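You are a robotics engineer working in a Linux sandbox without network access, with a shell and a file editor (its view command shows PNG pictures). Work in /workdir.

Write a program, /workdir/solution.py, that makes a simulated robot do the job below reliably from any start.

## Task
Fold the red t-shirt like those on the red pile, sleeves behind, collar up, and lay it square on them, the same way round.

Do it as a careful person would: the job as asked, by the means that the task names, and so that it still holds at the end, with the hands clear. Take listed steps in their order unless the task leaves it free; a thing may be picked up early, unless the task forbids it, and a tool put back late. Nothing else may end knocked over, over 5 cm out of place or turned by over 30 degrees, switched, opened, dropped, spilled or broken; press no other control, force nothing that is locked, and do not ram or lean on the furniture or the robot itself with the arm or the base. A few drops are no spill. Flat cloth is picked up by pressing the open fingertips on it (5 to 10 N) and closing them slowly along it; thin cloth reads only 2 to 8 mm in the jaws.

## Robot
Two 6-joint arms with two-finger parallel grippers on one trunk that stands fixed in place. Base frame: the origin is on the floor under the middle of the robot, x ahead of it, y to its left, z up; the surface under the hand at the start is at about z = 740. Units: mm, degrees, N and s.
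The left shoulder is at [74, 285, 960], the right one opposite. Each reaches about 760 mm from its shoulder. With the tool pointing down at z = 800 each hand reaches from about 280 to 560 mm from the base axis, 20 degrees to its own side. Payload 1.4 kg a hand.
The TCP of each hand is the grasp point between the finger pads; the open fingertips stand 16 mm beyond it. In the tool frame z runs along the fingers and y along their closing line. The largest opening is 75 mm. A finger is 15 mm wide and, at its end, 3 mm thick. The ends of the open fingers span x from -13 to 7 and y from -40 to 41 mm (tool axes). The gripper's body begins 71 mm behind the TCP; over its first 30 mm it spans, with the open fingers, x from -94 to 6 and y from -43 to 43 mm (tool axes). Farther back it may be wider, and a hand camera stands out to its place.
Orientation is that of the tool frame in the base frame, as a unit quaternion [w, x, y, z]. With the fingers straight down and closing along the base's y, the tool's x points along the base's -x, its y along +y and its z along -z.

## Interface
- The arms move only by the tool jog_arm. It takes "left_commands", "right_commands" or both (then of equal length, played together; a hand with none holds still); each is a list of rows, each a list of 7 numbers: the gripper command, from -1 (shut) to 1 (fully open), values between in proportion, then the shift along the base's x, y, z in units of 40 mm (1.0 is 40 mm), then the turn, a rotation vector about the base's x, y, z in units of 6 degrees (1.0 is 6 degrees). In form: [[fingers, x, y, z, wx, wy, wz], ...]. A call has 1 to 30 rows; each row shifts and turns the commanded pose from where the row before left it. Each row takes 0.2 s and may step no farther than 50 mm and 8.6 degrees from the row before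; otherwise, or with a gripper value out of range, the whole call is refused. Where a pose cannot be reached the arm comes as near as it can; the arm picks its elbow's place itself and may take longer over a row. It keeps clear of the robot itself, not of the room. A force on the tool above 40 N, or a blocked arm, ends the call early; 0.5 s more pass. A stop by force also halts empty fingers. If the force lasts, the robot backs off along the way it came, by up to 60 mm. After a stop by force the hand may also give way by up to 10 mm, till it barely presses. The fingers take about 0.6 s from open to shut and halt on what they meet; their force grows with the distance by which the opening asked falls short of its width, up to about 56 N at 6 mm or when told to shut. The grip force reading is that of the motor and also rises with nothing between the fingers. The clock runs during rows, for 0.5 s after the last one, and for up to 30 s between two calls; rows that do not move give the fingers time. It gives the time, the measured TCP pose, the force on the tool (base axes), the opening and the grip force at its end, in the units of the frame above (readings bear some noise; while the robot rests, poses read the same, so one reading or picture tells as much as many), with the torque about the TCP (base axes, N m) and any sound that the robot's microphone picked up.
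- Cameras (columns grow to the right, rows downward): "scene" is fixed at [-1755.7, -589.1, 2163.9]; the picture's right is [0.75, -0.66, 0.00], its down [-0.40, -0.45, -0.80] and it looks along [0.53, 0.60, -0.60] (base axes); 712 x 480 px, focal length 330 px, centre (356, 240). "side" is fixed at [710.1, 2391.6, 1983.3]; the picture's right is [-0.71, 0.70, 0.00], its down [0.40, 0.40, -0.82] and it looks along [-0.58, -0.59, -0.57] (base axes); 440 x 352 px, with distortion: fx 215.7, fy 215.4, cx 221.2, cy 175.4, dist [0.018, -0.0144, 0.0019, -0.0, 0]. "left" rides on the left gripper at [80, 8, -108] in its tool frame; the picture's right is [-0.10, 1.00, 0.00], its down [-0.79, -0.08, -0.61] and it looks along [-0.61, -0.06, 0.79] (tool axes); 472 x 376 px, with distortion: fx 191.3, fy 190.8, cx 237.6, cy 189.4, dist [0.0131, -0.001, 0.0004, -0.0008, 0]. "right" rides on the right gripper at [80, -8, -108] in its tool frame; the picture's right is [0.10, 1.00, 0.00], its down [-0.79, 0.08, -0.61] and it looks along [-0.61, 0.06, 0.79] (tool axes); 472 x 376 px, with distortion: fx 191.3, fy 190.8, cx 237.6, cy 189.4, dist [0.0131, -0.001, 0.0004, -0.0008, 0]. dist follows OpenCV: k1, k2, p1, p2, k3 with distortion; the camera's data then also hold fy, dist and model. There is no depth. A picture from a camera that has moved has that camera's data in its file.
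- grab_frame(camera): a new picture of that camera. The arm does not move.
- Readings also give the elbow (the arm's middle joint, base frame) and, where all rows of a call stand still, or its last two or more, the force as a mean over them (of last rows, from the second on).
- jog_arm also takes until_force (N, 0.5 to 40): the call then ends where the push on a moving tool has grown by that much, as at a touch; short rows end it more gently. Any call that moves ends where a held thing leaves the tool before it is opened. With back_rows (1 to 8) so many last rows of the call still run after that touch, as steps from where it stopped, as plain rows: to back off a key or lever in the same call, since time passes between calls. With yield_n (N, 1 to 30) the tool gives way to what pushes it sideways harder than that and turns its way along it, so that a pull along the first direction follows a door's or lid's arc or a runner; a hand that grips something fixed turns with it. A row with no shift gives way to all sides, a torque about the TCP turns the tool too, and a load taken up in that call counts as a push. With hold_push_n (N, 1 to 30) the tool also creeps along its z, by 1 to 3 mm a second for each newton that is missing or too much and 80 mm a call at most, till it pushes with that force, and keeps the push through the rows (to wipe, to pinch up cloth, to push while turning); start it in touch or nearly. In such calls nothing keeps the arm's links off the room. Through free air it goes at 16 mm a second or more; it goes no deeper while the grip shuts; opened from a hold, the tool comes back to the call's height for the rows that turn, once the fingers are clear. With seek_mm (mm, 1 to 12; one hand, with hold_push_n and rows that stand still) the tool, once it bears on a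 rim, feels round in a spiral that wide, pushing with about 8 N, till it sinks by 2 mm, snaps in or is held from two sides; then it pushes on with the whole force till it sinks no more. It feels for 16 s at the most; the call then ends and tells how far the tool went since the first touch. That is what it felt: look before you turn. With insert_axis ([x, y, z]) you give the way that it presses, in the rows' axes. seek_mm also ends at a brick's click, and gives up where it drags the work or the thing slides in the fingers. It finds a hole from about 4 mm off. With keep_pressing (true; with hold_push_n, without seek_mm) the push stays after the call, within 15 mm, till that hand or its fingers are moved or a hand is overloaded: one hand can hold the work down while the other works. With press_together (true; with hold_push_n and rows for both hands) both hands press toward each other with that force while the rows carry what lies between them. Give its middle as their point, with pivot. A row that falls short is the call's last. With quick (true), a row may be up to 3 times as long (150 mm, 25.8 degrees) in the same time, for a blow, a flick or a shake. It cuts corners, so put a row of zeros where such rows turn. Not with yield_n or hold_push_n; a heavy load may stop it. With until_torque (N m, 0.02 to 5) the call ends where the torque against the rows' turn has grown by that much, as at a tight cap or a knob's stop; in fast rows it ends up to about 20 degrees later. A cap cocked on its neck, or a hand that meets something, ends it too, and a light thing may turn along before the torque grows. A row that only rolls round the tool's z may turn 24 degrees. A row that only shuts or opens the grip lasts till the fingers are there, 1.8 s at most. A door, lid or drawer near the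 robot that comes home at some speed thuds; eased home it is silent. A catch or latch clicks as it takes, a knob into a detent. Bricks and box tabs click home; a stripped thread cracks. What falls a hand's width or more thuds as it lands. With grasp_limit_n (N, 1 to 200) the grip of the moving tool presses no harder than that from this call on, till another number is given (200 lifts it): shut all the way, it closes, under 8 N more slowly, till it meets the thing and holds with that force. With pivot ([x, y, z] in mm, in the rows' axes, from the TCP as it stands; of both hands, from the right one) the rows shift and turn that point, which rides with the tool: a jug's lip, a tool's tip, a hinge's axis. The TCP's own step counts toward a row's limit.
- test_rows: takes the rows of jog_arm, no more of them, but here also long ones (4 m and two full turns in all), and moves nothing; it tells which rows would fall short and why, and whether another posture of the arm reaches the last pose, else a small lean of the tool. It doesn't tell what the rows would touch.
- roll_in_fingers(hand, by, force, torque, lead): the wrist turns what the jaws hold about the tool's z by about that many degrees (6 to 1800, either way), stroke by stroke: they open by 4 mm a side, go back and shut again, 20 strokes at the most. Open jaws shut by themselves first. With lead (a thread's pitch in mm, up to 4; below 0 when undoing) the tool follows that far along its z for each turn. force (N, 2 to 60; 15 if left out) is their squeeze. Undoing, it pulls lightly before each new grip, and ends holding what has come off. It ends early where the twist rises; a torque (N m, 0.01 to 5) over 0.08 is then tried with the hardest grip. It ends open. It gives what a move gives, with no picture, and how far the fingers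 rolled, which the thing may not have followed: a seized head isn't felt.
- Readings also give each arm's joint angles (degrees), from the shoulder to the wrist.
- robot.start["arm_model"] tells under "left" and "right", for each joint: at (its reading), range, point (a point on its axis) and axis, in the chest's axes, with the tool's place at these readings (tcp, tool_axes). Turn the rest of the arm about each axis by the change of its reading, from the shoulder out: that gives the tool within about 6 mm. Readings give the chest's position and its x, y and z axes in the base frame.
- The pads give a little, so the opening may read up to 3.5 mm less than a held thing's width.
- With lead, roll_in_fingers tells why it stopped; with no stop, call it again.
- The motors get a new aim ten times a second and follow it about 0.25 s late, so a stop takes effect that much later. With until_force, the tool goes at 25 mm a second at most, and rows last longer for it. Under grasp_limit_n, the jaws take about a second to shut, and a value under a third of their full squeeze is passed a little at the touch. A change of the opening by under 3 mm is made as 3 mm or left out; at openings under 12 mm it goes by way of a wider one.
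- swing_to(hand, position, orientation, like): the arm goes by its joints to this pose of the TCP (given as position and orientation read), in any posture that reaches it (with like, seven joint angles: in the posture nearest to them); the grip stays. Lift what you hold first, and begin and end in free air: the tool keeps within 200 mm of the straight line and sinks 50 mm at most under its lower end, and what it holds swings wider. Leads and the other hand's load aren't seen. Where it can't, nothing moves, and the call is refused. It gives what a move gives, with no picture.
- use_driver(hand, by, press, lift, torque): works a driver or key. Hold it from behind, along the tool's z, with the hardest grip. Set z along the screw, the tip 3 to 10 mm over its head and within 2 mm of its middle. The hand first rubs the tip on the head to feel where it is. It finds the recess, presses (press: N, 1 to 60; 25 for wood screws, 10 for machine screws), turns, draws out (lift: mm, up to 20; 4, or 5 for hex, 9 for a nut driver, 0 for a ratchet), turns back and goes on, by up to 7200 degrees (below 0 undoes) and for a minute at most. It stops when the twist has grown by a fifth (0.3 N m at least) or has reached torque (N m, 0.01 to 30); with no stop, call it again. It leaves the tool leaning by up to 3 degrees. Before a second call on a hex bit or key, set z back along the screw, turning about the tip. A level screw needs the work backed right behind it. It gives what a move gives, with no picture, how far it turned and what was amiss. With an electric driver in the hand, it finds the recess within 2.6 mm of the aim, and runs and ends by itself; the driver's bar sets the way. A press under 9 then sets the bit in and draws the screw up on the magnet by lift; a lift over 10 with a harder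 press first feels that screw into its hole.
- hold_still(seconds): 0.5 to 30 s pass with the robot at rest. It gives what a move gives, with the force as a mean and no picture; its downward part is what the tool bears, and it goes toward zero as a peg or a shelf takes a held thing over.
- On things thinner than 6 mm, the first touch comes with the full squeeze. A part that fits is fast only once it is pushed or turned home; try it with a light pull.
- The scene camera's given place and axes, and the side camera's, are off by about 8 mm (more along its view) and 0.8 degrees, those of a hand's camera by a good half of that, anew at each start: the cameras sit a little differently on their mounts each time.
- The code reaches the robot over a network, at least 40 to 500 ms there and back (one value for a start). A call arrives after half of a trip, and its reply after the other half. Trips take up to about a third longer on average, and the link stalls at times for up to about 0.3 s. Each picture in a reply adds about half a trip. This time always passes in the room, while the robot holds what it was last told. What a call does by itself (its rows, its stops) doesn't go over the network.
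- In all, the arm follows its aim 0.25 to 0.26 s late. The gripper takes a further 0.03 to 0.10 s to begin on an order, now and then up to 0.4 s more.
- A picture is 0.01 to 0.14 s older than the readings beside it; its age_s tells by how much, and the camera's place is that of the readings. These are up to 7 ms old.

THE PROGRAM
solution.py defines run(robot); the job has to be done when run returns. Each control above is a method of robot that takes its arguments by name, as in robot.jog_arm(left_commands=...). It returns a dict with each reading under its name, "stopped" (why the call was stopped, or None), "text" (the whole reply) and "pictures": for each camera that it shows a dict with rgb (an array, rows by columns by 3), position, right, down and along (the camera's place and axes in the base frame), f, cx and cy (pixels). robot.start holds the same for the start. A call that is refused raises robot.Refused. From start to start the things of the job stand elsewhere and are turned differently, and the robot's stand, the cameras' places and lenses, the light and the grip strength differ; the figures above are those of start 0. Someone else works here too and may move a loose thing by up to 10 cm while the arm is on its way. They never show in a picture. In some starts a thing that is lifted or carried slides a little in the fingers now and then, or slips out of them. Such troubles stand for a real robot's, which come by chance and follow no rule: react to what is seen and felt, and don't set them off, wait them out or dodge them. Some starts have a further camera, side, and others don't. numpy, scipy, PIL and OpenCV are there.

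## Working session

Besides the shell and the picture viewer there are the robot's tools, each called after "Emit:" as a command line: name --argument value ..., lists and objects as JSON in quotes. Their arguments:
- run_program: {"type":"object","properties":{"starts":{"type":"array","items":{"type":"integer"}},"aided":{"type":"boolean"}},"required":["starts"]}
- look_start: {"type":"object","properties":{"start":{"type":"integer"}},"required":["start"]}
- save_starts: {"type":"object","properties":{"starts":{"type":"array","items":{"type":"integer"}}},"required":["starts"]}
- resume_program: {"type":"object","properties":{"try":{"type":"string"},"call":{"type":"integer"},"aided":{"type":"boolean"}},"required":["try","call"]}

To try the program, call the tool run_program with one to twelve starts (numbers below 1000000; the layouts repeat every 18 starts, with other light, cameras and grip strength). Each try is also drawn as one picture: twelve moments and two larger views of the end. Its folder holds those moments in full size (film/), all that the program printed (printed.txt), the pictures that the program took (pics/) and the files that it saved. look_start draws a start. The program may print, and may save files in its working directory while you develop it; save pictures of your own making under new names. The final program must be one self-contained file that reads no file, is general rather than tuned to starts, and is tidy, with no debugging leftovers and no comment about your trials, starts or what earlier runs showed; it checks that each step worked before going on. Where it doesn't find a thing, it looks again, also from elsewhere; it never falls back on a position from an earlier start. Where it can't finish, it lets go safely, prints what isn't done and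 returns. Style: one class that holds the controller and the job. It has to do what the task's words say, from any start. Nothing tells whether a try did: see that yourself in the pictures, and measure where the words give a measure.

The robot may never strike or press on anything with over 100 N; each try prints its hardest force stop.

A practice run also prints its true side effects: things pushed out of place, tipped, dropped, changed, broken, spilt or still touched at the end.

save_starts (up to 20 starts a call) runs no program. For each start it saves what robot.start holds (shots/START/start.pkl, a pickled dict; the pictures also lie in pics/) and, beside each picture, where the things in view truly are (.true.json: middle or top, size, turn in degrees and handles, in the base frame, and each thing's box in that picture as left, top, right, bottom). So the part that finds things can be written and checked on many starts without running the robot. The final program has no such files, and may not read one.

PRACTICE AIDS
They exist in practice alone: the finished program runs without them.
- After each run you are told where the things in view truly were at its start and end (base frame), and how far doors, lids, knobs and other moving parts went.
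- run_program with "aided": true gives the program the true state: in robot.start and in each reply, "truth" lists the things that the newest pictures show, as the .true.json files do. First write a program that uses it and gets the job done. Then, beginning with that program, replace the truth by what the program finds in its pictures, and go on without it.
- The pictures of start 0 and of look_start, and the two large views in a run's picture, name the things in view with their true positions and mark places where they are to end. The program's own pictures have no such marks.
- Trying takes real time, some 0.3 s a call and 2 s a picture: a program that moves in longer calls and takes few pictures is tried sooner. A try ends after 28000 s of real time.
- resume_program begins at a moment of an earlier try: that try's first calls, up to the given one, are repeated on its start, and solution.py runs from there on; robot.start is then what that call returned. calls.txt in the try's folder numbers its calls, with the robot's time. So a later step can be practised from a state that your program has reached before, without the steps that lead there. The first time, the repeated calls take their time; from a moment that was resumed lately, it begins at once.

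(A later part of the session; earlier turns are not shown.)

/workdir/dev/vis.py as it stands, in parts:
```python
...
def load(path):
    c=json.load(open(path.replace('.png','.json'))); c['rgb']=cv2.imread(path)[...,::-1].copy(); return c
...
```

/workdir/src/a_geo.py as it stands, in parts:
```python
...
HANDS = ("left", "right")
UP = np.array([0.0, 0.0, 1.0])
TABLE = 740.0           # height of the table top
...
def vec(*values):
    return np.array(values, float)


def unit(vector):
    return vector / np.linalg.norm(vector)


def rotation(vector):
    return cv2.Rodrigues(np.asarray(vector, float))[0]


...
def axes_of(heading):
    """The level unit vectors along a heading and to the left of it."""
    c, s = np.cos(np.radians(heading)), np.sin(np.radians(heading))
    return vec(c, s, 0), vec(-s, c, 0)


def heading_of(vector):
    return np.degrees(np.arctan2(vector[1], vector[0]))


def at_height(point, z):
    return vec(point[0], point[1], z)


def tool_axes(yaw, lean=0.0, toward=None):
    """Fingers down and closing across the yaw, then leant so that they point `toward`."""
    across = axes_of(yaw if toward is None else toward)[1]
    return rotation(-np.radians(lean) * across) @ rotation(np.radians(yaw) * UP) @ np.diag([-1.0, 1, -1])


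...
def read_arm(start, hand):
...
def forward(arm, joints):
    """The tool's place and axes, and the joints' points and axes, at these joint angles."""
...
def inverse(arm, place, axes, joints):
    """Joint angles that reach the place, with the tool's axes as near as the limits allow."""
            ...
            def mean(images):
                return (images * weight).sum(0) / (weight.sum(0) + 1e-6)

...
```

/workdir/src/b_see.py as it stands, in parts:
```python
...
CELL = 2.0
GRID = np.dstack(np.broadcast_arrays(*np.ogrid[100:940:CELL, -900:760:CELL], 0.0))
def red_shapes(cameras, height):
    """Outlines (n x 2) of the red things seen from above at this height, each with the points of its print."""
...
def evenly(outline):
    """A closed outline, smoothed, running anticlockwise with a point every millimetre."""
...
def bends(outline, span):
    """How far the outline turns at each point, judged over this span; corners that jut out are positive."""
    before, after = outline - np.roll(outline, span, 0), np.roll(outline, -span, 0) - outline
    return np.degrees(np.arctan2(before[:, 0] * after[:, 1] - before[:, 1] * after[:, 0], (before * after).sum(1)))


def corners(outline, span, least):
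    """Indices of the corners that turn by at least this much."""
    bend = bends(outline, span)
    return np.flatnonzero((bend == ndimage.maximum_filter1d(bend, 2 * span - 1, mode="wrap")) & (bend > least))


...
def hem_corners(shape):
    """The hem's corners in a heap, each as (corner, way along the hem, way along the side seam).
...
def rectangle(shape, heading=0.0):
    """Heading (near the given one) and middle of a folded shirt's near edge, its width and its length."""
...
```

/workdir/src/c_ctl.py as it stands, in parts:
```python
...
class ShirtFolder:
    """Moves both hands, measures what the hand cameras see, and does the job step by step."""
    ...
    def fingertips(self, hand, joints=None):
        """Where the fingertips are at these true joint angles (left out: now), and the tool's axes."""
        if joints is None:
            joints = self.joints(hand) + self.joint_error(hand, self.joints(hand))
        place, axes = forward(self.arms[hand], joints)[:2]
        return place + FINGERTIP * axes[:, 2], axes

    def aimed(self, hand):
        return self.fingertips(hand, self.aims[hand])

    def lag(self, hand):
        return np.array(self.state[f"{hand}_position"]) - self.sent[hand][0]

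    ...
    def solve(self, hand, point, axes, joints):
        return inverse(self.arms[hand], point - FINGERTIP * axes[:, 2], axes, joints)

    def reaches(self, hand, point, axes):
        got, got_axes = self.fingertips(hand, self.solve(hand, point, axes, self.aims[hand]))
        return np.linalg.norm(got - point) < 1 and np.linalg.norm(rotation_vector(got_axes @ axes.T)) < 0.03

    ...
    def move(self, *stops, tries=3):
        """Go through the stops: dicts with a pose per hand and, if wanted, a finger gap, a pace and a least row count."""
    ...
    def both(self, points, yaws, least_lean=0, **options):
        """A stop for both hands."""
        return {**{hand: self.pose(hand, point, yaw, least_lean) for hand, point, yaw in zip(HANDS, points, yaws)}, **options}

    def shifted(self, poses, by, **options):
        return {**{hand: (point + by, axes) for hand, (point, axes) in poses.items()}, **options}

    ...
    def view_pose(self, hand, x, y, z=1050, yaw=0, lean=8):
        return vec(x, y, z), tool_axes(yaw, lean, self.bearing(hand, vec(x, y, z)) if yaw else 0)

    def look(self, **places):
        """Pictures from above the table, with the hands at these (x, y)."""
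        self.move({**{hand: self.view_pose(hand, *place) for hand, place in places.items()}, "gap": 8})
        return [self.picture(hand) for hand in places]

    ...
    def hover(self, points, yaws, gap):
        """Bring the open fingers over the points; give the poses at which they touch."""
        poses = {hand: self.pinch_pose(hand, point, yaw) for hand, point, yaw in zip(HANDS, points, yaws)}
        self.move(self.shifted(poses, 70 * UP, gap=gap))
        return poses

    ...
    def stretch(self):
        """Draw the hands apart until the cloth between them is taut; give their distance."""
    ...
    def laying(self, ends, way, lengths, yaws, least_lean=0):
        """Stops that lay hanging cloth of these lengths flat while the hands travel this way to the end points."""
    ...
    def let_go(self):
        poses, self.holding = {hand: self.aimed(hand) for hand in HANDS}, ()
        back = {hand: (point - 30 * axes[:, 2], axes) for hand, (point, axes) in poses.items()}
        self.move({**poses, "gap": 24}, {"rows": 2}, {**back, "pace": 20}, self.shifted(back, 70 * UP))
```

```bash
cd /workdir/src; cat >> b_see.py <<'E'


def extent(shape, point, way):
    """The two places (lowest first) where the line through the point along `way` leaves the shape."""
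    offsets = shape["outline"] - point[:2]
    along = offsets[np.abs(offsets @ vec(-way[1], way[0])) < 12] @ way[:2]
    return np.median(along[along < along.mean()]), np.median(along[along > along.mean()])


def collar_tips(shape, along, left):
    """The two tips of the collar, left one first, at the far end of a shirt that lies face up."""
    outline = shape["outline"]
    bend = bends(outline, 14)
    middle = shape["print"].mean(0) @ left[:2]
    tips = [i for i in corners(outline, 14, 18) if outline[i] @ along[:2] > (outline @ along[:2]).max() - 70]
    pairs = []
    for a in tips:
        for b in tips:
            span = outline[a] - outline[b]
            misfit = abs(span @ left[:2] - 138) + abs(span @ along[:2]) / 2 + abs((outline[a] + outline[b]) / 2 @ left[:2] - middle) / 2
            if misfit < 50:
                pairs.append((misfit - (bend[a] + bend[b]) / 4, a, b))
    return outline[list(min(pairs)[1:])] if pairs else None
E
cat > d_job.py <<'E'

    def survey(self, y, height):
        """The red shape around this y, from three views of the nearer hand."""
        hand, other = HANDS if y > 0 else HANDS[::-1]
        side = np.sign(y)
        self.move({other: self.view_pose(other, 260, -side * 330, 1000)})
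        places = [(255, side * np.clip(abs(y) + shift, 60, 540), 1030, 0, 3) for shift in (120, -120)] + [(408, y, 1090, 0, 28)]
        shapes = red_shapes([self.look(**{hand: place})[0] for place in places], height)
        return min(shapes, key=lambda shape: abs(shape["area"][:, 1].mean() - y))

    def bar(self, x, y, z, width):
        return [vec(x, y + width / 2, z), vec(x, y - width / 2, z)]

    def spread_out(self, heap, y):
        (tip, hem, seam), (corner, hem2, seam2) = hem_corners(heap)
        points = [at_height(tip + 10 * hem + 25 * seam, TABLE), at_height(corner + 25 * hem2 + 11 * seam2, TABLE)]
        yaws = vec(heading_of(seam) + 90, heading_of(hem2) - 90)
        held = self.pinch(self.hover(points, yaws, 40))
        self.move(self.both(held + [[0, -20, 150], [-40, -40, 150]], yaws + [20, 0]), self.both(self.bar(430, y, 1050, 350), (60, 10)),
                  self.both(self.bar(400, y, 1440, 375), (80, 0), 90))
        width = self.stretch()
        self.mark('hang')
        low = vec(0, 0, -25), 0
        stops = [self.both(np.add(self.bar(x, y, z, width), [low[0], vec(0, 0, 0)]), (80, 0), 75, pace=35) for x, z in ((490, 1390), (600, 1305), (685, 1235))]
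        self.move(*stops, {"rows": 3})
        ends = np.add(self.bar(225, y, TABLE + 15, width), [[25, 0, 0], [0, 0, 0]])
        self.move(*self.laying(ends, vec(-1, 0, 0), (435, 460), (80, 0))[1:])
        hem = self.fingertips("right")[0][0] - 18
        self.let_go()
        return hem

    def fold_hem(self, shape, hem, y):
        along, left = axes_of(0)
        middle = vec(hem + self.HEM, 0, TABLE)
        low, high = extent(shape, middle, left)
        print('   T1', middle, low, high)
        held = self.pinch(self.hover([middle + (high - 16) * left, middle + (low + 16) * left], (90, 90), 40))
        width = np.linalg.norm(held[0] - held[1])
        self.move(self.both(held + [0, 0, 160], (90, 90)), self.both(self.bar(540, y - 40, 1130, width - 6), (80, 90)))
        width = self.stretch()
        self.mark('T1 hang')
        stops = self.laying(self.bar(262, y, TABLE + 12, width), vec(-1, 0, 0), (355, 355), (80, 90))
        self.move(self.shifted({h: stops[0][h] for h in HANDS}, 20 * UP, pace=25), {"rows": 4}, *stops[1:])
        self.let_go()

    def pushing_pose(self, point, heading, side):
        along, left = axes_of(heading)
        options = [(forward_lean, side_lean) for forward_lean in range(0, 40, 4) for side_lean in range(0, 25, 8)]
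        for forward_lean, side_lean in sorted(options, key=lambda option: 3 * option[0] + option[1]):
            axes = rotation(-np.radians(forward_lean) * left) @ rotation(-np.radians(side_lean) * along) @ tool_axes(heading - 90 * side)
            gap = np.clip(11 / max(np.sin(np.radians(forward_lean)), 1e-3), 20, 75)
            lowest = min((axes @ [x, y * gap / 2, 0])[2] for x in (-13, 7) for y in (-1, 1))
            tip = at_height(point - 7 * axes[:, 0], TABLE + 5 - lowest)
            if self.reaches("right", tip, axes):
                break
        return (tip, axes), gap

    def push_pile(self, pile, foot, heading):
        def centre(point, angle):
            return point + 170 * axes_of(angle)[0]

        begin, turn = centre(pile["foot"], pile["heading"]), heading - pile["heading"]
        travel = centre(foot, heading) - begin
        along, left = axes_of(pile["heading"] + turn / 2)
        side = np.sign(travel @ left)
        offset = -(travel @ along) / abs(travel @ left) * 137 + 125 ** 2 * np.radians(turn) / (travel @ left)
        print('   push', begin, travel, turn, offset)

        def contact(share, clear=0):
            angle = pile["heading"] + share * turn
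            along, left = axes_of(angle)
            return self.pushing_pose(begin + share * travel + offset * along - side * (132 + clear) * left, angle, side)

        (point, axes), gap = contact(0, 40)
        self.move({"right": self.pose("right", at_height((self.aimed("right")[0] + point) * [0.4, 0.5, 0], 920), 0)},
                  {"right": (point + 110 * UP, axes), "gap": gap}, {"right": (point, axes), "pace": 25})
        shares = np.linspace(0, 1, 2 + int(np.linalg.norm(travel) / 60))
        point, axes = contact(1, 25)[0]
        self.move(*[{"right": contact(share)[0], "pace": 20} for share in shares], {"rows": 2},
                  {"right": (point, axes), "pace": 15}, {"right": (point + 110 * UP, axes)})

    def find_pile(self, y):
        pile = rectangle(self.survey(y, TABLE + 30))
        print('   PILE', pile)
        return pile

    def onto_pile(self, shape, pile):
        box = rectangle(shape)
        along, left = axes_of(box["heading"])
        tips = collar_tips(shape, along, left)
        print('   BOX', box, tips)
        collar = at_height(tips.mean(0), 0) if tips is not None else at_height(np.add(self.T['neck'], 15 * along), 0)
        low, high = extent(shape, box["foot"] + 30 * along, left)
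        half = 140 if self.ULAY else 130
        near = box["foot"] + 14 * along + ((low + high) / 2 - half) * left
        length = (collar - box["foot"]) @ along
        reach = 667 - length - 8 - 28
        far = collar - half * left - (length - reach) * along
        print('   side', near, far, length, low, high)
        held = self.pinch(self.hover([at_height(near, TABLE), at_height(far, TABLE)], (box["heading"] + 5, box["heading"] + 10), 40))
        span = np.linalg.norm(held[1] - held[0])
        inset = (held[0] - box["foot"]) @ along
        along, left = axes_of(pile["heading"])
        top, yaws = TABLE + 42, (pile["heading"], pile["heading"] + 5)

        def bar(v, h):
            point = pile["foot"] + (inset - 3) * along + v * left + (top + h) * UP
            return np.array([point, point + span * along])

        self.move(self.both(held + [0, 10, 150], yaws), self.both(bar(230, 385), yaws))
        span = self.stretch()
        self.mark('side hang')
        if self.ULAY:
            twist = np.array([[30, 70, 0], [0, -50, 0]])
            self.move(self.both(bar(80, 490), yaws), self.both(bar(-40, 490) + twist, yaws, pace=30), {"rows": 4},
                      self.both(bar(15, 410) + twist / 2, yaws, pace=30), self.both(bar(70, 345), yaws, pace=25), self.both(bar(150, 262), yaws, pace=20), {"rows": 2})
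            self.mark('reverse')
            self.move(*self.laying(bar(-122, 14), -left, (262, 262), yaws)[1:])
            self.let_go()
            return
        self.move(*self.laying(bar(-138, 14), -left, (365, 365), yaws)[1:])
        self.let_go()
        self.survey(pile["foot"][1], TABLE + 40)
        self.move(self.both(bar(130, 150), yaws))
        held = self.pinch(self.hover(bar(113, -3), yaws, 34))
        span = np.linalg.norm(held[1] - held[0]) + 8
        self.move(self.both(bar(85, 115), yaws), self.both(bar(10, 215), yaws), self.both(bar(-80, 262), yaws, pace=30), {"rows": 3})
        self.mark('tuck')
        self.move(self.both(bar(-70, 235), yaws, pace=25), self.both(bar(95, 60), yaws, pace=30), self.both(bar(124, 18), yaws, pace=15))
        self.let_go()

    def job(self):
        cameras = self.calibrate()
        shapes = red_shapes(cameras, TABLE + 4)
        heap = max(shapes, key=lambda shape: shape["area"][:, 1].mean())
        home = rectangle(min(red_shapes(cameras, TABLE + 30), key=lambda shape: shape["area"][:, 1].mean()))
        print('   HOME', home)
        y = max(90, home["foot"][1] + 137 + 340 * max(0, np.sin(np.radians(home["heading"]))) + 310)
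        hem = self.spread_out(heap, y)
        self.save('spread', hem=hem, home=home, y=y)
        self.fold_hem(self.survey(y, TABLE + 5), hem, 225)
        self.save('T1', home=home)
        shape = self.survey(225, TABLE + 10)
        pile = self.find_pile(home["foot"][1])
        foot = vec(np.clip(pile["foot"][0], 250, 290), -165, 0)
        self.push_pile(pile, foot, -3)
        pile = self.find_pile(-165)
        self.save('pushed', home=home, pile=pile, shape=shape)
        self.onto_pile(shape, pile)
        self.save('laid', home=home, pile=pile)
        self.find_pile(-165)
        self.move({"left": self.view_pose("left", 260, 330, 1000)})
        self.push_pile(pile, home["foot"], home["heading"])
        self.find_pile(home["foot"][1])
E
cat > x_dev.py <<'E'


import os, pickle, time, builtins, traceback
np.set_printoptions(precision=1, suppress=True, linewidth=200, legacy='1.25')
REAL = os.getcwd().startswith('/workdir/runs')
START = int(os.getcwd().split('start')[-1].split('_')[0]) if REAL else int(os.environ.get('S', 0))
def print(*a):
    a = [({k: np.round(v, 1) for k, v in x.items()} if isinstance(x, dict) else round(x, 1) if isinstance(x, float) else x) for x in a]
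    if REAL:
        with open('log.txt', 'a') as f: builtins.print(*a, file=f)
    else: builtins.print(*a)
def I(v): return str([int(round(x)) for x in v]).replace(',', '')
class Spy:
    def __init__(s, r): s.r = r; s.n = 0; s.start = r.start; s.truth = {}
    def __getattr__(s, name):
        def call(**kw):
            s.n += 1; out = getattr(s.r, name)(**kw)
            for t in out.get('truth', []): s.truth[(t['name'][0], t['centre'][2] > 760 and 'size' in t and 'neck' not in t)] = t
            return out
        return call
class Dev(ShirtFolder):
    def __init__(s, robot):
        super().__init__(Spy(robot)); s.t0 = time.time(); s.views = []
    @property
    def T(s): return s.robot.truth[('r', False)]
    def jog(s, rows):
        super().jog(rows); L = s.state
        extra = [l for l in L['text'].split('\n') if l and not l.startswith(('time', 'left_', 'right_', 'chest'))]
        if REAL and (s.holding or extra or L['stopped'] or min(s.gaps.values()) == 0):
            print(f"#{s.robot.n} {time.time() - s.t0:.0f}s t{L['time']}", L['stopped'] or '', *[f"{h[0]}{I(s.fingertips(h)[0])} e{I(s.lag(h))} w{L[h + '_gripper_width']}" for h in rows[0]], *extra)
    def mark(s, tag):
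        print('==', tag)
        if REAL: s.robot.grab_frame(camera='scene')
    def survey(s, y, height):
        s.views = []; out = super().survey(y, height)
        pickle.dump((s.views, height, out, dict(s.robot.truth)), open(f'view{s.robot.n:03d}.pkl', 'wb'))
        print(f'   view{s.robot.n:03d}', *[(I(t['neck']) + ' '.join(I(c) for c in t['own_corners']) + f" open {t['lies_open']} top {t['top_z']}") if 'neck' in t else (I(t['centre']), t['yaw'] + 90) for t in s.robot.truth.values()])
        return out
    def picture(s, hand):
        c = super().picture(hand); s.views.append(c); return c
    def calibrate(s):
        c = super().calibrate(); pickle.dump((c, 744, None, dict(s.robot.truth)), open('view000.pkl', 'wb'))
        print('   cal', *[np.r_[np.degrees(e[:6]), e[21:]] for e in s.errors.values()]); return c
    def pinch(s, poses):
        print('   pinch at', *[I(p) + I([heading_of(-R[:, 0]), np.degrees(np.arccos(-R[2, 2]))]) for p, R in poses.values()])
        if REAL:
            s.views = []; [s.picture(h) for h in poses]; pickle.dump((s.views, 744, poses, dict(s.robot.truth)), open(f'hover{s.robot.n:03d}.pkl', 'wb'))
        return super().pinch(poses)
    def save(s, tag, **kw):
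        print('== saved', tag, s.robot.n)
        if REAL: pickle.dump(dict(kw, errors=s.errors, arms=s.arms, n=s.robot.n), open(f'state_{tag}.pkl', 'wb'))
def run(robot):
    d = Dev(robot); configure(d)
    try: d.job()
    except Exception: print(traceback.format_exc())
E
cat > y_cfg.py <<'E'
def configure(d):
    d.HEM = 312
    d.ULAY = START in (3, 10)
E
cat > ../mk <<'E'
cd /workdir/src; cat a_geo.py b_see.py c_ctl.py d_job.py x_dev.py y_cfg.py > ../solution.py; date
E
cat > fake.py <<'E'
# offline dry run: follows the rows exactly, fakes the shapes and reports clearances
import sys,pickle,json,glob,os
os.environ['S']=sys.argv[1]
G={}; exec(open('/workdir/solution.py').read(),G); globals().update({k:v for k,v in G.items() if k not in('__name__','print')})
A=np.array
def segd(p,q,r,s):
    t=np.linspace(0,1,9)[:,None]; a=p+(q-p)*t; b=r+(s-r)*t
    return np.linalg.norm(a[:,None]-b[None],axis=2).min()
def caps(arm,q):
    p,R,P,Ax=forward(arm,q)
    return [(P[0],P[1],45),(P[1],P[2],42),(P[2],P[3],42),(P[3],p+R@A([-44,0,-150]),45),(p+R@A([-44,0,-150]),p+R@A([-44,0,-85]),50),(p+R@A([-30,0,-70]),p,22),(p+R@A([0,0,-130]),p+R@A([80,0,-115]),28)]
def clear(arms,q):
    c={h:caps(arms[h],q[h]) for h in HANDS}
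    aa=min(segd(a,b,u,v)-r-t for a,b,r in c['left'] for u,v,t in c['right'])
    bd=1e9;tb=1e9
    for h in HANDS:
        for a,b,r in c[h][2:]:
            P=a+(b-a)*np.linspace(0,1,5)[:,None]
            bd=min(bd,np.linalg.norm(P-np.clip(P,[-100,-420,830],[110,420,900]),axis=1).min()-r)
        for a,b,r in (c[h][4],c[h][6]): tb=min(tb,min(a[2],b[2])-r-740)
    return aa,bd,tb
class Fake:
    def __init__(s,n):
        s.start=pickle.load(open(f'/workdir/shots/{n}/start.pkl','rb')); s.L=dict(s.start); s.t=0
        s.arms={h:read_arm(s.start,h) for h in HANDS}; s.q={h:s.arms[h]['at'] for h in HANDS}; s.T={}
        for f in glob.glob(f'/workdir/shots/{n}/pics/*.true.json')+glob.glob(f'/workdir/shots/{n%18+18}/pics/*.true.json'):
            for t in json.load(open(f))['things']: s.T[(t['name'][0],t['centre'][2]>760 and 'neck' not in t)]=t
    def jog_arm(s,**kw):
        L=s.L=dict(s.L); worst=A([1e9]*3); n=len(kw.get('left_commands',kw.get('right_commands'))); assert n<=30; dq=0
        for i in range(n):
            for h in HANDS:
                if h+'_commands' not in kw: continue
                r=A(kw[h+'_commands'][i]); assert np.linalg.norm(r[1:4])*40<=50 and np.linalg.norm(r[4:])*6<=8.6 and abs(r[0])<=1,r
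                p=A(L[h+'_position'])+40*r[1:4]; R=rotation(np.radians(6*r[4:]))@Rotation.from_quat(np.roll(L[h+'_orientation'],-1)).as_matrix()
                L[h+'_position']=list(p); L[h+'_orientation']=list(np.roll(Rotation.from_matrix(R).as_quat(),1)); L[h+'_gripper_width']=max(2,round((r[0]+1)*37.5,1))
                q=inverse(s.arms[h],p,R,s.q[h]); dq=max(dq,np.abs(q-s.q[h]).max()); s.q[h]=q; L[h+'_joint angles']=list(np.insert(np.degrees(q),2,0))
            worst=np.minimum(worst,clear(s.arms,s.q))
        s.t+=n*.2+.5; L['time']=round(s.t,1); L['text']=''
        if n>1 and (os.environ.get('V') or worst[0]<45 or worst[1]<25 or dq>.3): print(f'[{n}: arm {worst[0]:.0f} body {worst[1]:.0f} table {worst[2]:.0f} dq {np.degrees(dq):.0f}]',*[I(L[h+'_position']) for h in HANDS])
        return L
def poly(P,prt=None):
    P=A(P,float); o=evenly(np.vstack([np.linspace(a,b,int(np.linalg.norm(a-b)/2)+1,endpoint=False) for a,b in zip(P,np.roll(P,-1,0))]))
    m=np.zeros(GRID.shape[:2],'u1'); cv2.fillPoly(m,[((P-GRID[0,0,:2])/CELL)[:,::-1].astype('i4')],1)
    return {'outline':o,'area':GRID[m>0][:,:2],'print':A([prt]*1500) if prt is not None else np.zeros((0,2))}
def placed(foot,h,P,prt=113): u,v=axes_of(h); return poly([(foot+a*u+b*v)[:2] for a,b in P],(foot+prt*u)[:2])
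PILE=[(0,-136),(318,-136),(328,-82),(342,-69),(328,-40),(328,40),(342,69),(328,82),(318,136),(0,136)]
HALF=[(0,-222),(290,-222),(335,-82),(350,-69),(335,-40),(335,40),(350,69),(335,82),(290,222),(0,222)]
def scene(f):
    t=f.T.get(('f',True),{'centre':[370,-538,769],'yaw':-91}); h=t['yaw']+90; k=A(f.T[('r',False)]['own_corners'])[:,:2]
    s=unit(k[1]-k[0]); n=A([s[1],-s[0]]); R=lambda a,b:k[0]+a*s+b*n
    return [at_height(t['centre'],0)-182*axes_of(h)[0],h],poly([R(0,0),R(180,25),R(370,0),R(380,70),R(500,60),R(540,330),R(470,330),R(-15,60)])
if __name__=='__main__':
    exec(open('fake_cfg.py').read())
E
cat > fake_cfg.py <<'E'
f=Fake(int(sys.argv[1])); pile,heap=scene(f); stage=[]
G['red_shapes']=lambda c,z:[placed(*pile,PILE),heap if not stage else stage[-1]]
G['fit_errors']=lambda c,d,s:s*0
Dev.picture=lambda s,h:{'position':s.aimed(h)[0],'right':UP,'down':UP,'along':UP}
Dev.survey=ShirtFolder.survey; Dev.calibrate=ShirtFolder.calibrate
def wrap(name,after):
    o=getattr(ShirtFolder,name)
    def w(s,*a): print('--',name,round(f.t)); r=o(s,*a); after(*a); return r
    setattr(Dev,name,w)
wrap('spread_out',lambda h,y:stage.append(placed(vec(207,y,0),0,[(0,-222),(480,-222),(480,222),(0,222)],420)))
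wrap('fold_hem',lambda s,h,y:stage.append(placed(vec(247,y,0),0,HALF)))
wrap('push_pile',lambda p,ft,h:pile.__setitem__(slice(0,2),[ft,h]))
wrap('onto_pile',lambda *a:0)
o=ShirtFolder.pose
def pose(s,h,p,y,l=0):
    r=o(s,h,p,y,l); got=s.fingertips(h,s.solve(h,*r,s.aims[h]))[0]
    if not s.reaches(h,*r): print('  unreachable',h,I(p),I(got-p))
    return r
Dev.pose=pose
Dev.stretch=lambda s:np.linalg.norm(s.aimed('left')[0]-s.aimed('right')[0])+12
t=time.time(); G['run'](f); print('sim',round(f.t),'cpu',round(time.time()-t))
E
sh ../mk; python fake.py 3; python fake.py 8 | tail -22
```

```text
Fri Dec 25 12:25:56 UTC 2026
   HOME {'heading': 2.0, 'foot': array([ 282.1, -460.3,    0. ]), 'width': 272.0, 'length': 341.2}
-- spread_out 21
[13: arm 222 body 142 table 121 dq 20] [355 369 826] [496 76 827]
   pinch at [355 369 740][19 0] [502 80 743][34 25]
== hang
[29: arm 232 body 7 table 66 dq 11] [250 283 771] [225 -103 771]
[7: arm 232 body 7 table 66 dq 11] [250 283 871] [225 -103 871]
== saved spread 13
-- fold_hem 51
   T1 [519.   0. 740.] -132.0 312.0
   pinch at [519 296 740][90 0] [519 -116 740][90 0]
== T1 hang
== saved T1 23
   PILE {'heading': 2.0, 'foot': array([ 282.1, -460.3,    0. ]), 'width': 272.0, 'length': 341.2}
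-- push_pile 84
   push [ 452.  -454.4    0. ] [ -0.1 280.5   0. ] -5.0 -3.6
   PILE {'heading': -3.0, 'foot': array([ 282.1, -165. ,    0. ]), 'width': 272.0, 'length': 341.2}
== saved pushed 37
-- onto_pile 101
   BOX {'heading': 0.0, 'foot': array([247., 225.,   0.]), 'width': 444.0, 'length': 349.1} [[596.1 293.7]
 [596.1 156.2]]
   side [261.  85.   0.] [528.9  85.    0. ] 349.1 -222.0 222.0
[9: arm 21 body 54 table 115 dq 18] [261 85 826] [521 84 827]
   pinch at [261 85 740][5 0] [529 85 744][10 30]
[13: arm 21 body 40 table 34 dq 7] [258 89 741] [517 80 742]
[11: arm 24 body 40 table 74 dq 12] [295 71 1180] [557 42 1174]
== side hang
== reverse
[18: arm 16 body 44 table 102 dq 7] [280 -280 810] [561 -302 812]
[7: arm 17 body 42 table 102 dq 10] [275 -266 906] [558 -302 912]
== saved laid 44
[14: arm 47 body 91 table 208 dq 21] [258 330 1016] [558 -302 912]
[8: arm 510 body 166 table 231 dq 24] [258 330 1016] [254 -285 1046]
   PILE {'heading': -3.0, 'foot': array([ 282.1, -165. ,    0. ]), 'width': 272.0, 'length': 341.2}
-- push_pile 132
   push [ 451.9 -173.9    0. ] [   0.1 -280.5    0. ] 5.0 -6.1
   PILE {'heading': 2.0, 'foot': array([ 282.1, -460.3,    0. ]), 'width': 272.0, 'length': 341.2}
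sim 149 cpu 28
[13: arm 21 body 40 table 34 dq 7] [258 99 741] [517 90 742]
[11: arm 24 body 40 table 72 dq 11] [263 71 1180] [525 42 1174]
== side hang
[24: arm 4 body 14 table 101 dq 8] [248 -296 810] [530 -318 812]
[7: arm 4 body 13 table 101 dq 10] [243 -281 906] [530 -318 912]
[14: arm 35 body 81 table 206 dq 23] [258 330 1016] [530 -318 912]
[7: arm 510 body 166 table 230 dq 24] [258 330 1016] [254 -285 1046]
[9: arm 41 body 140 table 243 dq 11] [264 -36 948] [538 -53 947]
[2: arm 25 body 81 table 160 dq 8] [263 -53 865] [539 -67 866]
   pinch at [263 -53 779][-3 0] [543 -67 781][2 15]
[13: arm 28 body 43 table 75 dq 8] [261 -48 780] [534 -70 781]
[14: arm 16 body 49 table 108 dq 10] [250 -236 1056] [532 -261 1058]
== tuck
[15: arm 23 body 52 table 111 dq 6] [264 -42 816] [546 -58 815]
[7: arm 43 body 52 table 111 dq 7] [264 -42 916] [539 -62 914]
== saved laid 52
[9: arm 377 body 166 table 232 dq 22] [258 330 1016] [254 -285 1046]
   PILE {'heading': -3.0, 'foot': array([ 250., -165.,    0.]), 'width': 272.0, 'length': 341.2}
-- push_pile 149
   push [ 419.8 -173.9    0. ] [ -25.7 -314.6    0. ] 10.0 7.3
   PILE {'heading': 7.0, 'foot': array([ 225.4, -509.1,    0. ]), 'width': 272.0, 'length': 341.2}
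sim 167 cpu 29
```

Emit:
run_program --starts '[3,10,8,0]' --aided true

```text
start 3: the program ran to its end; ended at 20 s after 18 calls; force stops 0; side effects: none; picture: runs/019_start3/film.png
truly, at the start (base frame, mm): red t-shirt middle [391.0, 7.0, 756.0], its own corners (two of the hem, then the upper outer ends) [[357.0, 395.0, 743.0], [524.0, 67.0, 742.0], [534.0, -62.0, 741.0], [470.0, -138.0, 741.0]], the middle of its top edge [263.0, -197.0, 746.0], 32% lying open; folded red t-shirt middle [464.0, -454.0, 769.0], turned -88.0 degrees; folded red t-shirt middle [470.0, -449.0, 749.0], turned -91.0 degrees
truly, at the end (base frame, mm): red t-shirt middle [391.0, 7.0, 756.0], its own corners (two of the hem, then the upper outer ends) [[357.0, 395.0, 743.0], [524.0, 67.0, 742.0], [534.0, -62.0, 741.0], [470.0, -138.0, 741.0]], the middle of its top edge [263.0, -197.0, 746.0], 32% lying open; folded red t-shirt middle [464.0, -454.0, 769.0], turned -88.0 degrees; folded red t-shirt middle [470.0, -449.0, 749.0], turned -91.0 degrees

start 10: the program ran to its end; ended at 23 s after 18 calls; force stops 0; side effects: none; picture: runs/019_start10/film.png
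truly, at the start (base frame, mm): red t-shirt middle [421.0, 18.0, 756.0], its own corners (two of the hem, then the upper outer ends) [[442.0, 407.0, 743.0], [561.0, 58.0, 742.0], [553.0, -71.0, 741.0], [479.0, -137.0, 741.0]], the middle of its top edge [265.0, -166.0, 746.0], 32% lying open; folded red t-shirt middle [486.0, -451.0, 769.0], turned -71.0 degrees; folded red t-shirt middle [486.0, -448.0, 749.0], turned -74.0 degrees
truly, at the end (base frame, mm): red t-shirt middle [421.0, 18.0, 756.0], its own corners (two of the hem, then the upper outer ends) [[442.0, 407.0, 743.0], [561.0, 58.0, 742.0], [553.0, -71.0, 741.0], [479.0, -137.0, 741.0]], the middle of its top edge [265.0, -166.0, 746.0], 32% lying open; folded red t-shirt middle [486.0, -451.0, 769.0], turned -71.0 degrees; folded red t-shirt middle [486.0, -448.0, 749.0], turned -74.0 degrees

start 8: the program ran to its end; ended at 22 s after 18 calls; force stops 0; side effects: none; picture: runs/019_start8/film.png
truly, at the start (base frame, mm): red t-shirt middle [425.0, 5.0, 756.0], its own corners (two of the hem, then the upper outer ends) [[377.0, 392.0, 743.0], [556.0, 69.0, 742.0], [570.0, -59.0, 741.0], [509.0, -137.0, 741.0]], the middle of its top edge [304.0, -204.0, 746.0], 32% lying open; folded red t-shirt middle [406.0, -487.0, 769.0], turned -83.0 degrees; folded red t-shirt middle [409.0, -476.0, 749.0], turned -85.0 degrees
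truly, at the end (base frame, mm): red t-shirt middle [425.0, 5.0, 756.0], its own corners (two of the hem, then the upper outer ends) [[377.0, 392.0, 743.0], [556.0, 69.0, 742.0], [570.0, -59.0, 741.0], [509.0, -137.0, 741.0]], the middle of its top edge [304.0, -204.0, 746.0], 32% lying open; folded red t-shirt middle [406.0, -487.0, 769.0], turned -83.0 degrees; folded red t-shirt middle [409.0, -476.0, 749.0], turned -85.0 degrees

start 0: the program ran to its end; ended at 158 s after 81 calls; force stops 0; side effects: shirt pile was pushed out of place; shirt pile was pushed out of place; shirt pile is still touched; shirt is still touched; picture: runs/019_start0/film.png
truly, at the start (base frame, mm): red t-shirt middle [386.0, -118.0, 756.0], its own corners (two of the hem, then the upper outer ends) [[383.0, 272.0, 743.0], [523.0, -69.0, 742.0], [523.0, -199.0, 741.0], [453.0, -269.0, 741.0]], the middle of its top edge [242.0, -311.0, 746.0], 33% lying open; folded red t-shirt middle [495.0, -555.0, 769.0], turned -88.0 degrees; folded red t-shirt middle [500.0, -550.0, 749.0], turned -90.0 degrees
truly, at the end (base frame, mm): red t-shirt middle [425.0, 179.0, 754.0], its own corners (two of the hem, then the upper outer ends) [[554.0, 304.0, 751.0], [477.0, 165.0, 741.0], [613.0, 93.0, 749.0], [422.0, 299.0, 759.0]], the middle of its top edge [543.0, 171.0, 784.0], 32% lying open; folded red t-shirt middle [573.0, -206.0, 805.0], turned -126.0 degrees; folded red t-shirt middle [557.0, -245.0, 749.0], turned -120.0 degrees
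```

```bash
cd /workdir; for k in 3 10 8 0; do echo "=== $k"; ls runs/019_start$k | head -50 | tr '\n' ' '; echo; tail -n 40 runs/019_start$k/log.txt; done
```

```text
=== 3
calls.txt film film.png log.txt pics printed.txt solution.py view000.pkl 
#1 2s t1.7  l[282 279 1047] e[-2 0 -3] w7.7 r[281 -120 1050] e[-2 -1 0] w8.1 left joints allow a turn about the tool's z of: [130.0, -120.0] right joints allow a turn about the tool's z of: [80.0, -160.0]
#4 5s t3.1  l[405 278 1095] e[-3 -2 -1] w7.7 r[408 -122 1097] e[-1 -2 1] w8.1 left joints allow a turn about the tool's z of: [120.0, -120.0] right joints allow a turn about the tool's z of: [90.0, -150.0]
#7 8s t5.2  l[518 206 865] e[-2 6 0] w7.7 r[516 -203 865] e[-3 -3 1] w8.1 left joints allow a turn about the tool's z of: [120.0, -120.0] right joints allow a turn about the tool's z of: [120.0, -120.0]
#10 14s t8.9  l[402 200 963] e[2 0 -1] w7.7 r[402 -200 962] e[2 1 -2] w8.1 left joints allow a turn about the tool's z of: [220.0, -20.0] right joints allow a turn about the tool's z of: [20.0, -220.0]
#13 21s t14.6  l[409 367 858] e[0 0 -1] w7.7 r[400 -201 844] e[-1 0 0] w8.1 left joints allow a turn about the tool's z of: [170.0, 0.0] right joints allow a turn about the tool's z of: [190.0, -50.0]
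#16 27s t19.5  l[291 138 1043] e[11 24 -21] w7.7 r[295 -382 1029] e[13 19 -21] w8.1 left hand out of reach, approached as far as the arm can: row 19 (row 19: joint 4 at its end (1 is at the shoulder); short by 2.0 mm and 6.0 degrees) left joints allow a turn about the tool's z of: [240.0, 0.0] right joints allow a turn about the tool's z of: [150.0, -90.0]
   cal [-0.7 -0.4  0.2 -1.  -0.8 -1.3  0.7 -1.4  2.1] [-0.4  1.1 -0.2 -0.2 -1.6 -1.  -3.   0.2  3.1]
   HOME {'heading': 0.2, 'foot': array([ 276. , -448.4,    0. ]), 'width': 288.9, 'length': 347.0}
Traceback (most recent call last):
  File "solution.py", line 780, in run
    try: d.job()
         ~~~~~^^
  File "solution.py", line 711, in job
    hem = self.spread_out(heap, y)
  File "solution.py", line 590, in spread_out
    held = self.pinch(self.hover(points, yaws, 40))
                      ~~~~~~~~~~^^^^^^^^^^^^^^^^^^
  File "solution.py", line 536, in hover
    poses = {hand: self.pinch_pose(hand, point, yaw) for hand, point, yaw in zip(HANDS, points, yaws)}
                   ~~~~~~~~~~~~~~~^^^^^^^^^^^^^^^^^^
  File "solution.py", line 425, in pinch_pose
    raise RuntimeError(f"the {hand} hand cannot reach the cloth at {point.round()}")
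RuntimeError: the left hand cannot reach the cloth at [370. 376. 740.]

=== 10
calls.txt film film.png log.txt pics printed.txt solution.py view000.pkl 
#1 2s t1.6  l[285 281 1049] e[1 1 -1] w8.6 r[283 -118 1049] e[0 1 -1] w8.6 left joints allow a turn about the tool's z of: [130.0, -120.0] right joints allow a turn about the tool's z of: [80.0, -160.0]
#4 6s t3.8  l[405 279 1095] e[-3 -1 -1] w8.6 r[406 -118 1097] e[-1 2 0] w8.6 left joints allow a turn about the tool's z of: [120.0, -120.0] right joints allow a turn about the tool's z of: [90.0, -150.0]
#7 10s t6.3  l[516 201 864] e[-4 1 -1] w8.6 r[518 -200 864] e[-2 0 -1] w8.6 left joints allow a turn about the tool's z of: [120.0, -120.0] right joints allow a turn about the tool's z of: [120.0, -120.0]
#10 16s t10.4  l[403 200 963] e[2 0 -1] w8.6 r[402 -199 964] e[2 1 0] w8.6 left joints allow a turn about the tool's z of: [220.0, -20.0] right joints allow a turn about the tool's z of: [20.0, -220.0]
#13 24s t16.7  l[411 367 861] e[2 0 1] w8.6 r[399 -201 843] e[-1 -1 -1] w8.6 left joints allow a turn about the tool's z of: [230.0, 0.0] right joints allow a turn about the tool's z of: [190.0, -50.0]
#16 33s t22.0  l[289 138 1045] e[9 23 -20] w8.6 r[296 -381 1029] e[13 20 -22] w8.6 left hand out of reach, approached as far as the arm can: row 19 (row 19: joint 4 at its end (1 is at the shoulder); short by 1.0 mm and 6.0 degrees) left joints allow a turn about the tool's z of: [240.0, 0.0] right joints allow a turn about the tool's z of: [150.0, -90.0]
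   cal [-0.3 -0.3 -0.1 -3.6 -1.1 -1.4  4.3  2.1  1.1] [-0.5  0.2 -0.5 -1.5 -1.6  1.3  1.5  3.5 -3.3]
   HOME {'heading': 17.3, 'foot': array([ 313.5, -497.1,    0. ]), 'width': 286.8, 'length': 353.6}
Traceback (most recent call last):
  File "solution.py", line 780, in run
    try: d.job()
         ~~~~~^^
  File "solution.py", line 711, in job
    hem = self.spread_out(heap, y)
  File "solution.py", line 590, in spread_out
    held = self.pinch(self.hover(points, yaws, 40))
                      ~~~~~~~~~~^^^^^^^^^^^^^^^^^^
  File "solution.py", line 536, in hover
    poses = {hand: self.pinch_pose(hand, point, yaw) for hand, point, yaw in zip(HANDS, points, yaws)}
                   ~~~~~~~~~~~~~~~^^^^^^^^^^^^^^^^^^
  File "solution.py", line 425, in pinch_pose
    raise RuntimeError(f"the {hand} hand cannot reach the cloth at {point.round()}")
RuntimeError: the left hand cannot reach the cloth at [461. 389. 740.]

=== 8
calls.txt film film.png log.txt pics printed.txt solution.py view000.pkl 
#1 2s t1.9  l[283 279 1049] e[0 -1 -1] w7.9 r[283 -119 1048] e[0 0 -2] w7.9 left joints allow a turn about the tool's z of: [130.0, -120.0] right joints allow a turn about the tool's z of: [80.0, -160.0]
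#4 6s t3.8  l[407 278 1096] e[-2 -2 -1] w7.9 r[406 -119 1095] e[-2 1 -1] w7.9 left joints allow a turn about the tool's z of: [120.0, -120.0] right joints allow a turn about the tool's z of: [90.0, -150.0]
#7 9s t6.3  l[519 202 863] e[-1 2 -2] w7.9 r[516 -200 863] e[-4 0 -1] w7.9 left joints allow a turn about the tool's z of: [120.0, -120.0] right joints allow a turn about the tool's z of: [120.0, -120.0]
#10 15s t10.2  l[402 200 963] e[2 0 0] w7.9 r[402 -201 963] e[2 0 -1] w7.9 left joints allow a turn about the tool's z of: [220.0, -20.0] right joints allow a turn about the tool's z of: [20.0, -220.0]
#13 22s t16.5  l[410 366 860] e[0 -2 0] w7.9 r[400 -200 843] e[0 0 -1] w7.9 left joints allow a turn about the tool's z of: [230.0, 0.0] right joints allow a turn about the tool's z of: [190.0, -50.0]
#16 29s t21.6  l[292 138 1043] e[11 23 -21] w7.9 r[295 -382 1029] e[12 19 -21] w7.9 left hand out of reach, approached as far as the arm can: row 19 (row 19: joint 4 at its end (1 is at the shoulder); short by 1.0 mm and 6.0 degrees) left joints allow a turn about the tool's z of: [240.0, 0.0] right joints allow a turn about the tool's z of: [150.0, -90.0]
   cal [-1.6 -0.4  0.   2.2 -1.   1.3  4.2  6.4 -3.4] [ 1.5  0.3  0.4 -0.9  0.4 -3.   0.4  2.3  0.3]
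   HOME {'heading': 8.4, 'foot': array([ 236.2, -500.9,    0. ]), 'width': 285.2, 'length': 339.9}
Traceback (most recent call last):
  File "solution.py", line 780, in run
    try: d.job()
         ~~~~~^^
  File "solution.py", line 711, in job
    hem = self.spread_out(heap, y)
  File "solution.py", line 590, in spread_out
    held = self.pinch(self.hover(points, yaws, 40))
                      ~~~~~~~~~~^^^^^^^^^^^^^^^^^^
  File "solution.py", line 536, in hover
    poses = {hand: self.pinch_pose(hand, point, yaw) for hand, point, yaw in zip(HANDS, points, yaws)}
                   ~~~~~~~~~~~~~~~^^^^^^^^^^^^^^^^^^
  File "solution.py", line 425, in pinch_pose
    raise RuntimeError(f"the {hand} hand cannot reach the cloth at {point.round()}")
RuntimeError: the left hand cannot reach the cloth at [376. 374. 740.]

=== 0
calls.txt film film.png hover021.pkl hover043.pkl hover080.pkl log.txt pics printed.txt solution.py state_T1.pkl state_pushed.pkl state_spread.pkl view000.pkl view040.pkl view060.pkl view067.pkl view077.pkl 
#59 603s t119.8  l[408 221 1091] e[0 -4 1] w8.4 left joints allow a turn about the tool's z of: [130.0, -110.0]
   view060 [545 172 784][556 305 751] [478 165 741] [615 93 748] [424 301 760] open 0.32 top 789.0 ('[495 -555 769]', 2.0) ('[500 -550 749]', 0.0)
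#61 606s t121.8  l[264 329 1004] e[4 -1 4] w8.4 left joints allow a turn about the tool's z of: [120.0, -140.0]
#62 608s t123.9  r[256 -539 1031] e[0 2 1] w8.1 right joints allow a turn about the tool's z of: [180.0, -70.0]
#64 610s t125.3  r[259 -428 1033] e[2 1 2] w8.1 right joints allow a turn about the tool's z of: [160.0, -90.0]
#66 612s t127.0  r[408 -546 1093] e[0 3 3] w8.1 right joints allow a turn about the tool's z of: [160.0, -80.0]
   view067 [545 172 784][556 305 751] [478 165 741] [615 93 748] [424 301 760] open 0.32 top 789.0 ('[495 -555 769]', 2.0) ('[500 -550 749]', 0.0)
   PILE {'heading': 0.6, 'foot': array([ 303., -559.,    0.]), 'width': 271.7, 'length': 358.0}
   push [ 473.  -557.1    0. ] [-13.3 383.2   0. ] -3.6 5.0
#68 619s t133.5  r[478 -735 757] e[-2 2 4] w75.0 right joints allow a turn about the tool's z of: [70.0, -20.0]
#69 630s t140.8  r[455 -339 818] e[-2 -1 -37] w75.0 right joints allow a turn about the tool's z of: [30.0, -200.0]
#70 631s t141.6  r[454 -338 853] e[-2 0 -2] w75.0 right joints allow a turn about the tool's z of: [30.0, -200.0]
#71 632s t142.3  l[263 329 1004] e[3 -1 4] w8.4 left joints allow a turn about the tool's z of: [120.0, -140.0]
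#72 635s t145.7  r[257 -284 1031] e[0 1 1] w8.1 right joints allow a turn about the tool's z of: [120.0, -120.0]
#74 638s t147.6  r[255 -57 1029] e[-1 1 -1] w8.1 right joints allow a turn about the tool's z of: [70.0, -170.0]
#76 641s t149.3  r[402 -162 1093] e[-6 3 3] w8.1 right joints allow a turn about the tool's z of: [100.0, -140.0]
   view077 [545 172 784][556 305 751] [478 165 741] [615 93 748] [424 301 760] open 0.32 top 789.0 ('[574 -215 769]', -32.0) ('[557 -245 749]', -30.0)
   PILE {'heading': -31.3, 'foot': array([ 405.3, -134. ,    0. ]), 'width': 306.4, 'length': 345.7}
== saved pushed 77
   BOX {'heading': 4.8, 'foot': array([289.2, 187.7,   0. ]), 'width': 299.2, 'length': 330.3} None
   side [313.1  71.1   0. ] [664.4  51.6   0. ] 268.6 -124.0 147.7
#78 648s t153.7  l[313 72 812] e[0 1 2] w39.8 r[667 49 819] e[3 -2 4] w39.8 left joints allow a turn about the tool's z of: [170.0, -70.0] right joints allow a turn about the tool's z of: [110.0, -50.0]
   pinch at [313 71 740][10 0] [664 52 745][19 50]
#81 697s t158.4  l[312 72 746] e[2 -2 21] w3.4 r[670 57 759] e[10 8 28] w0.0 left joints allow a turn about the tool's z of: [170.0, -70.0] right joints allow a turn about the tool's z of: [110.0, -60.0]
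Traceback (most recent call last):
  File "solution.py", line 780, in run
    try: d.job()
         ~~~~~^^
  File "solution.py", line 721, in job
    self.onto_pile(shape, pile)
    ~~~~~~~~~~~~~~^^^^^^^^^^^^^
  File "solution.py", line 672, in onto_pile
    held = self.pinch(self.hover([at_height(near, TABLE), at_height(far, TABLE)], (box["heading"] + 5, box["heading"] + 10), 40))
  File "solution.py", line 774, in pinch
    return super().pinch(poses)
           ~~~~~~~~~~~~~^^^^^^^
  File "solution.py", line 546, in pinch
    raise RuntimeError("the fingers did not get hold of the cloth")
RuntimeError: the fingers did not get hold of the cloth
```

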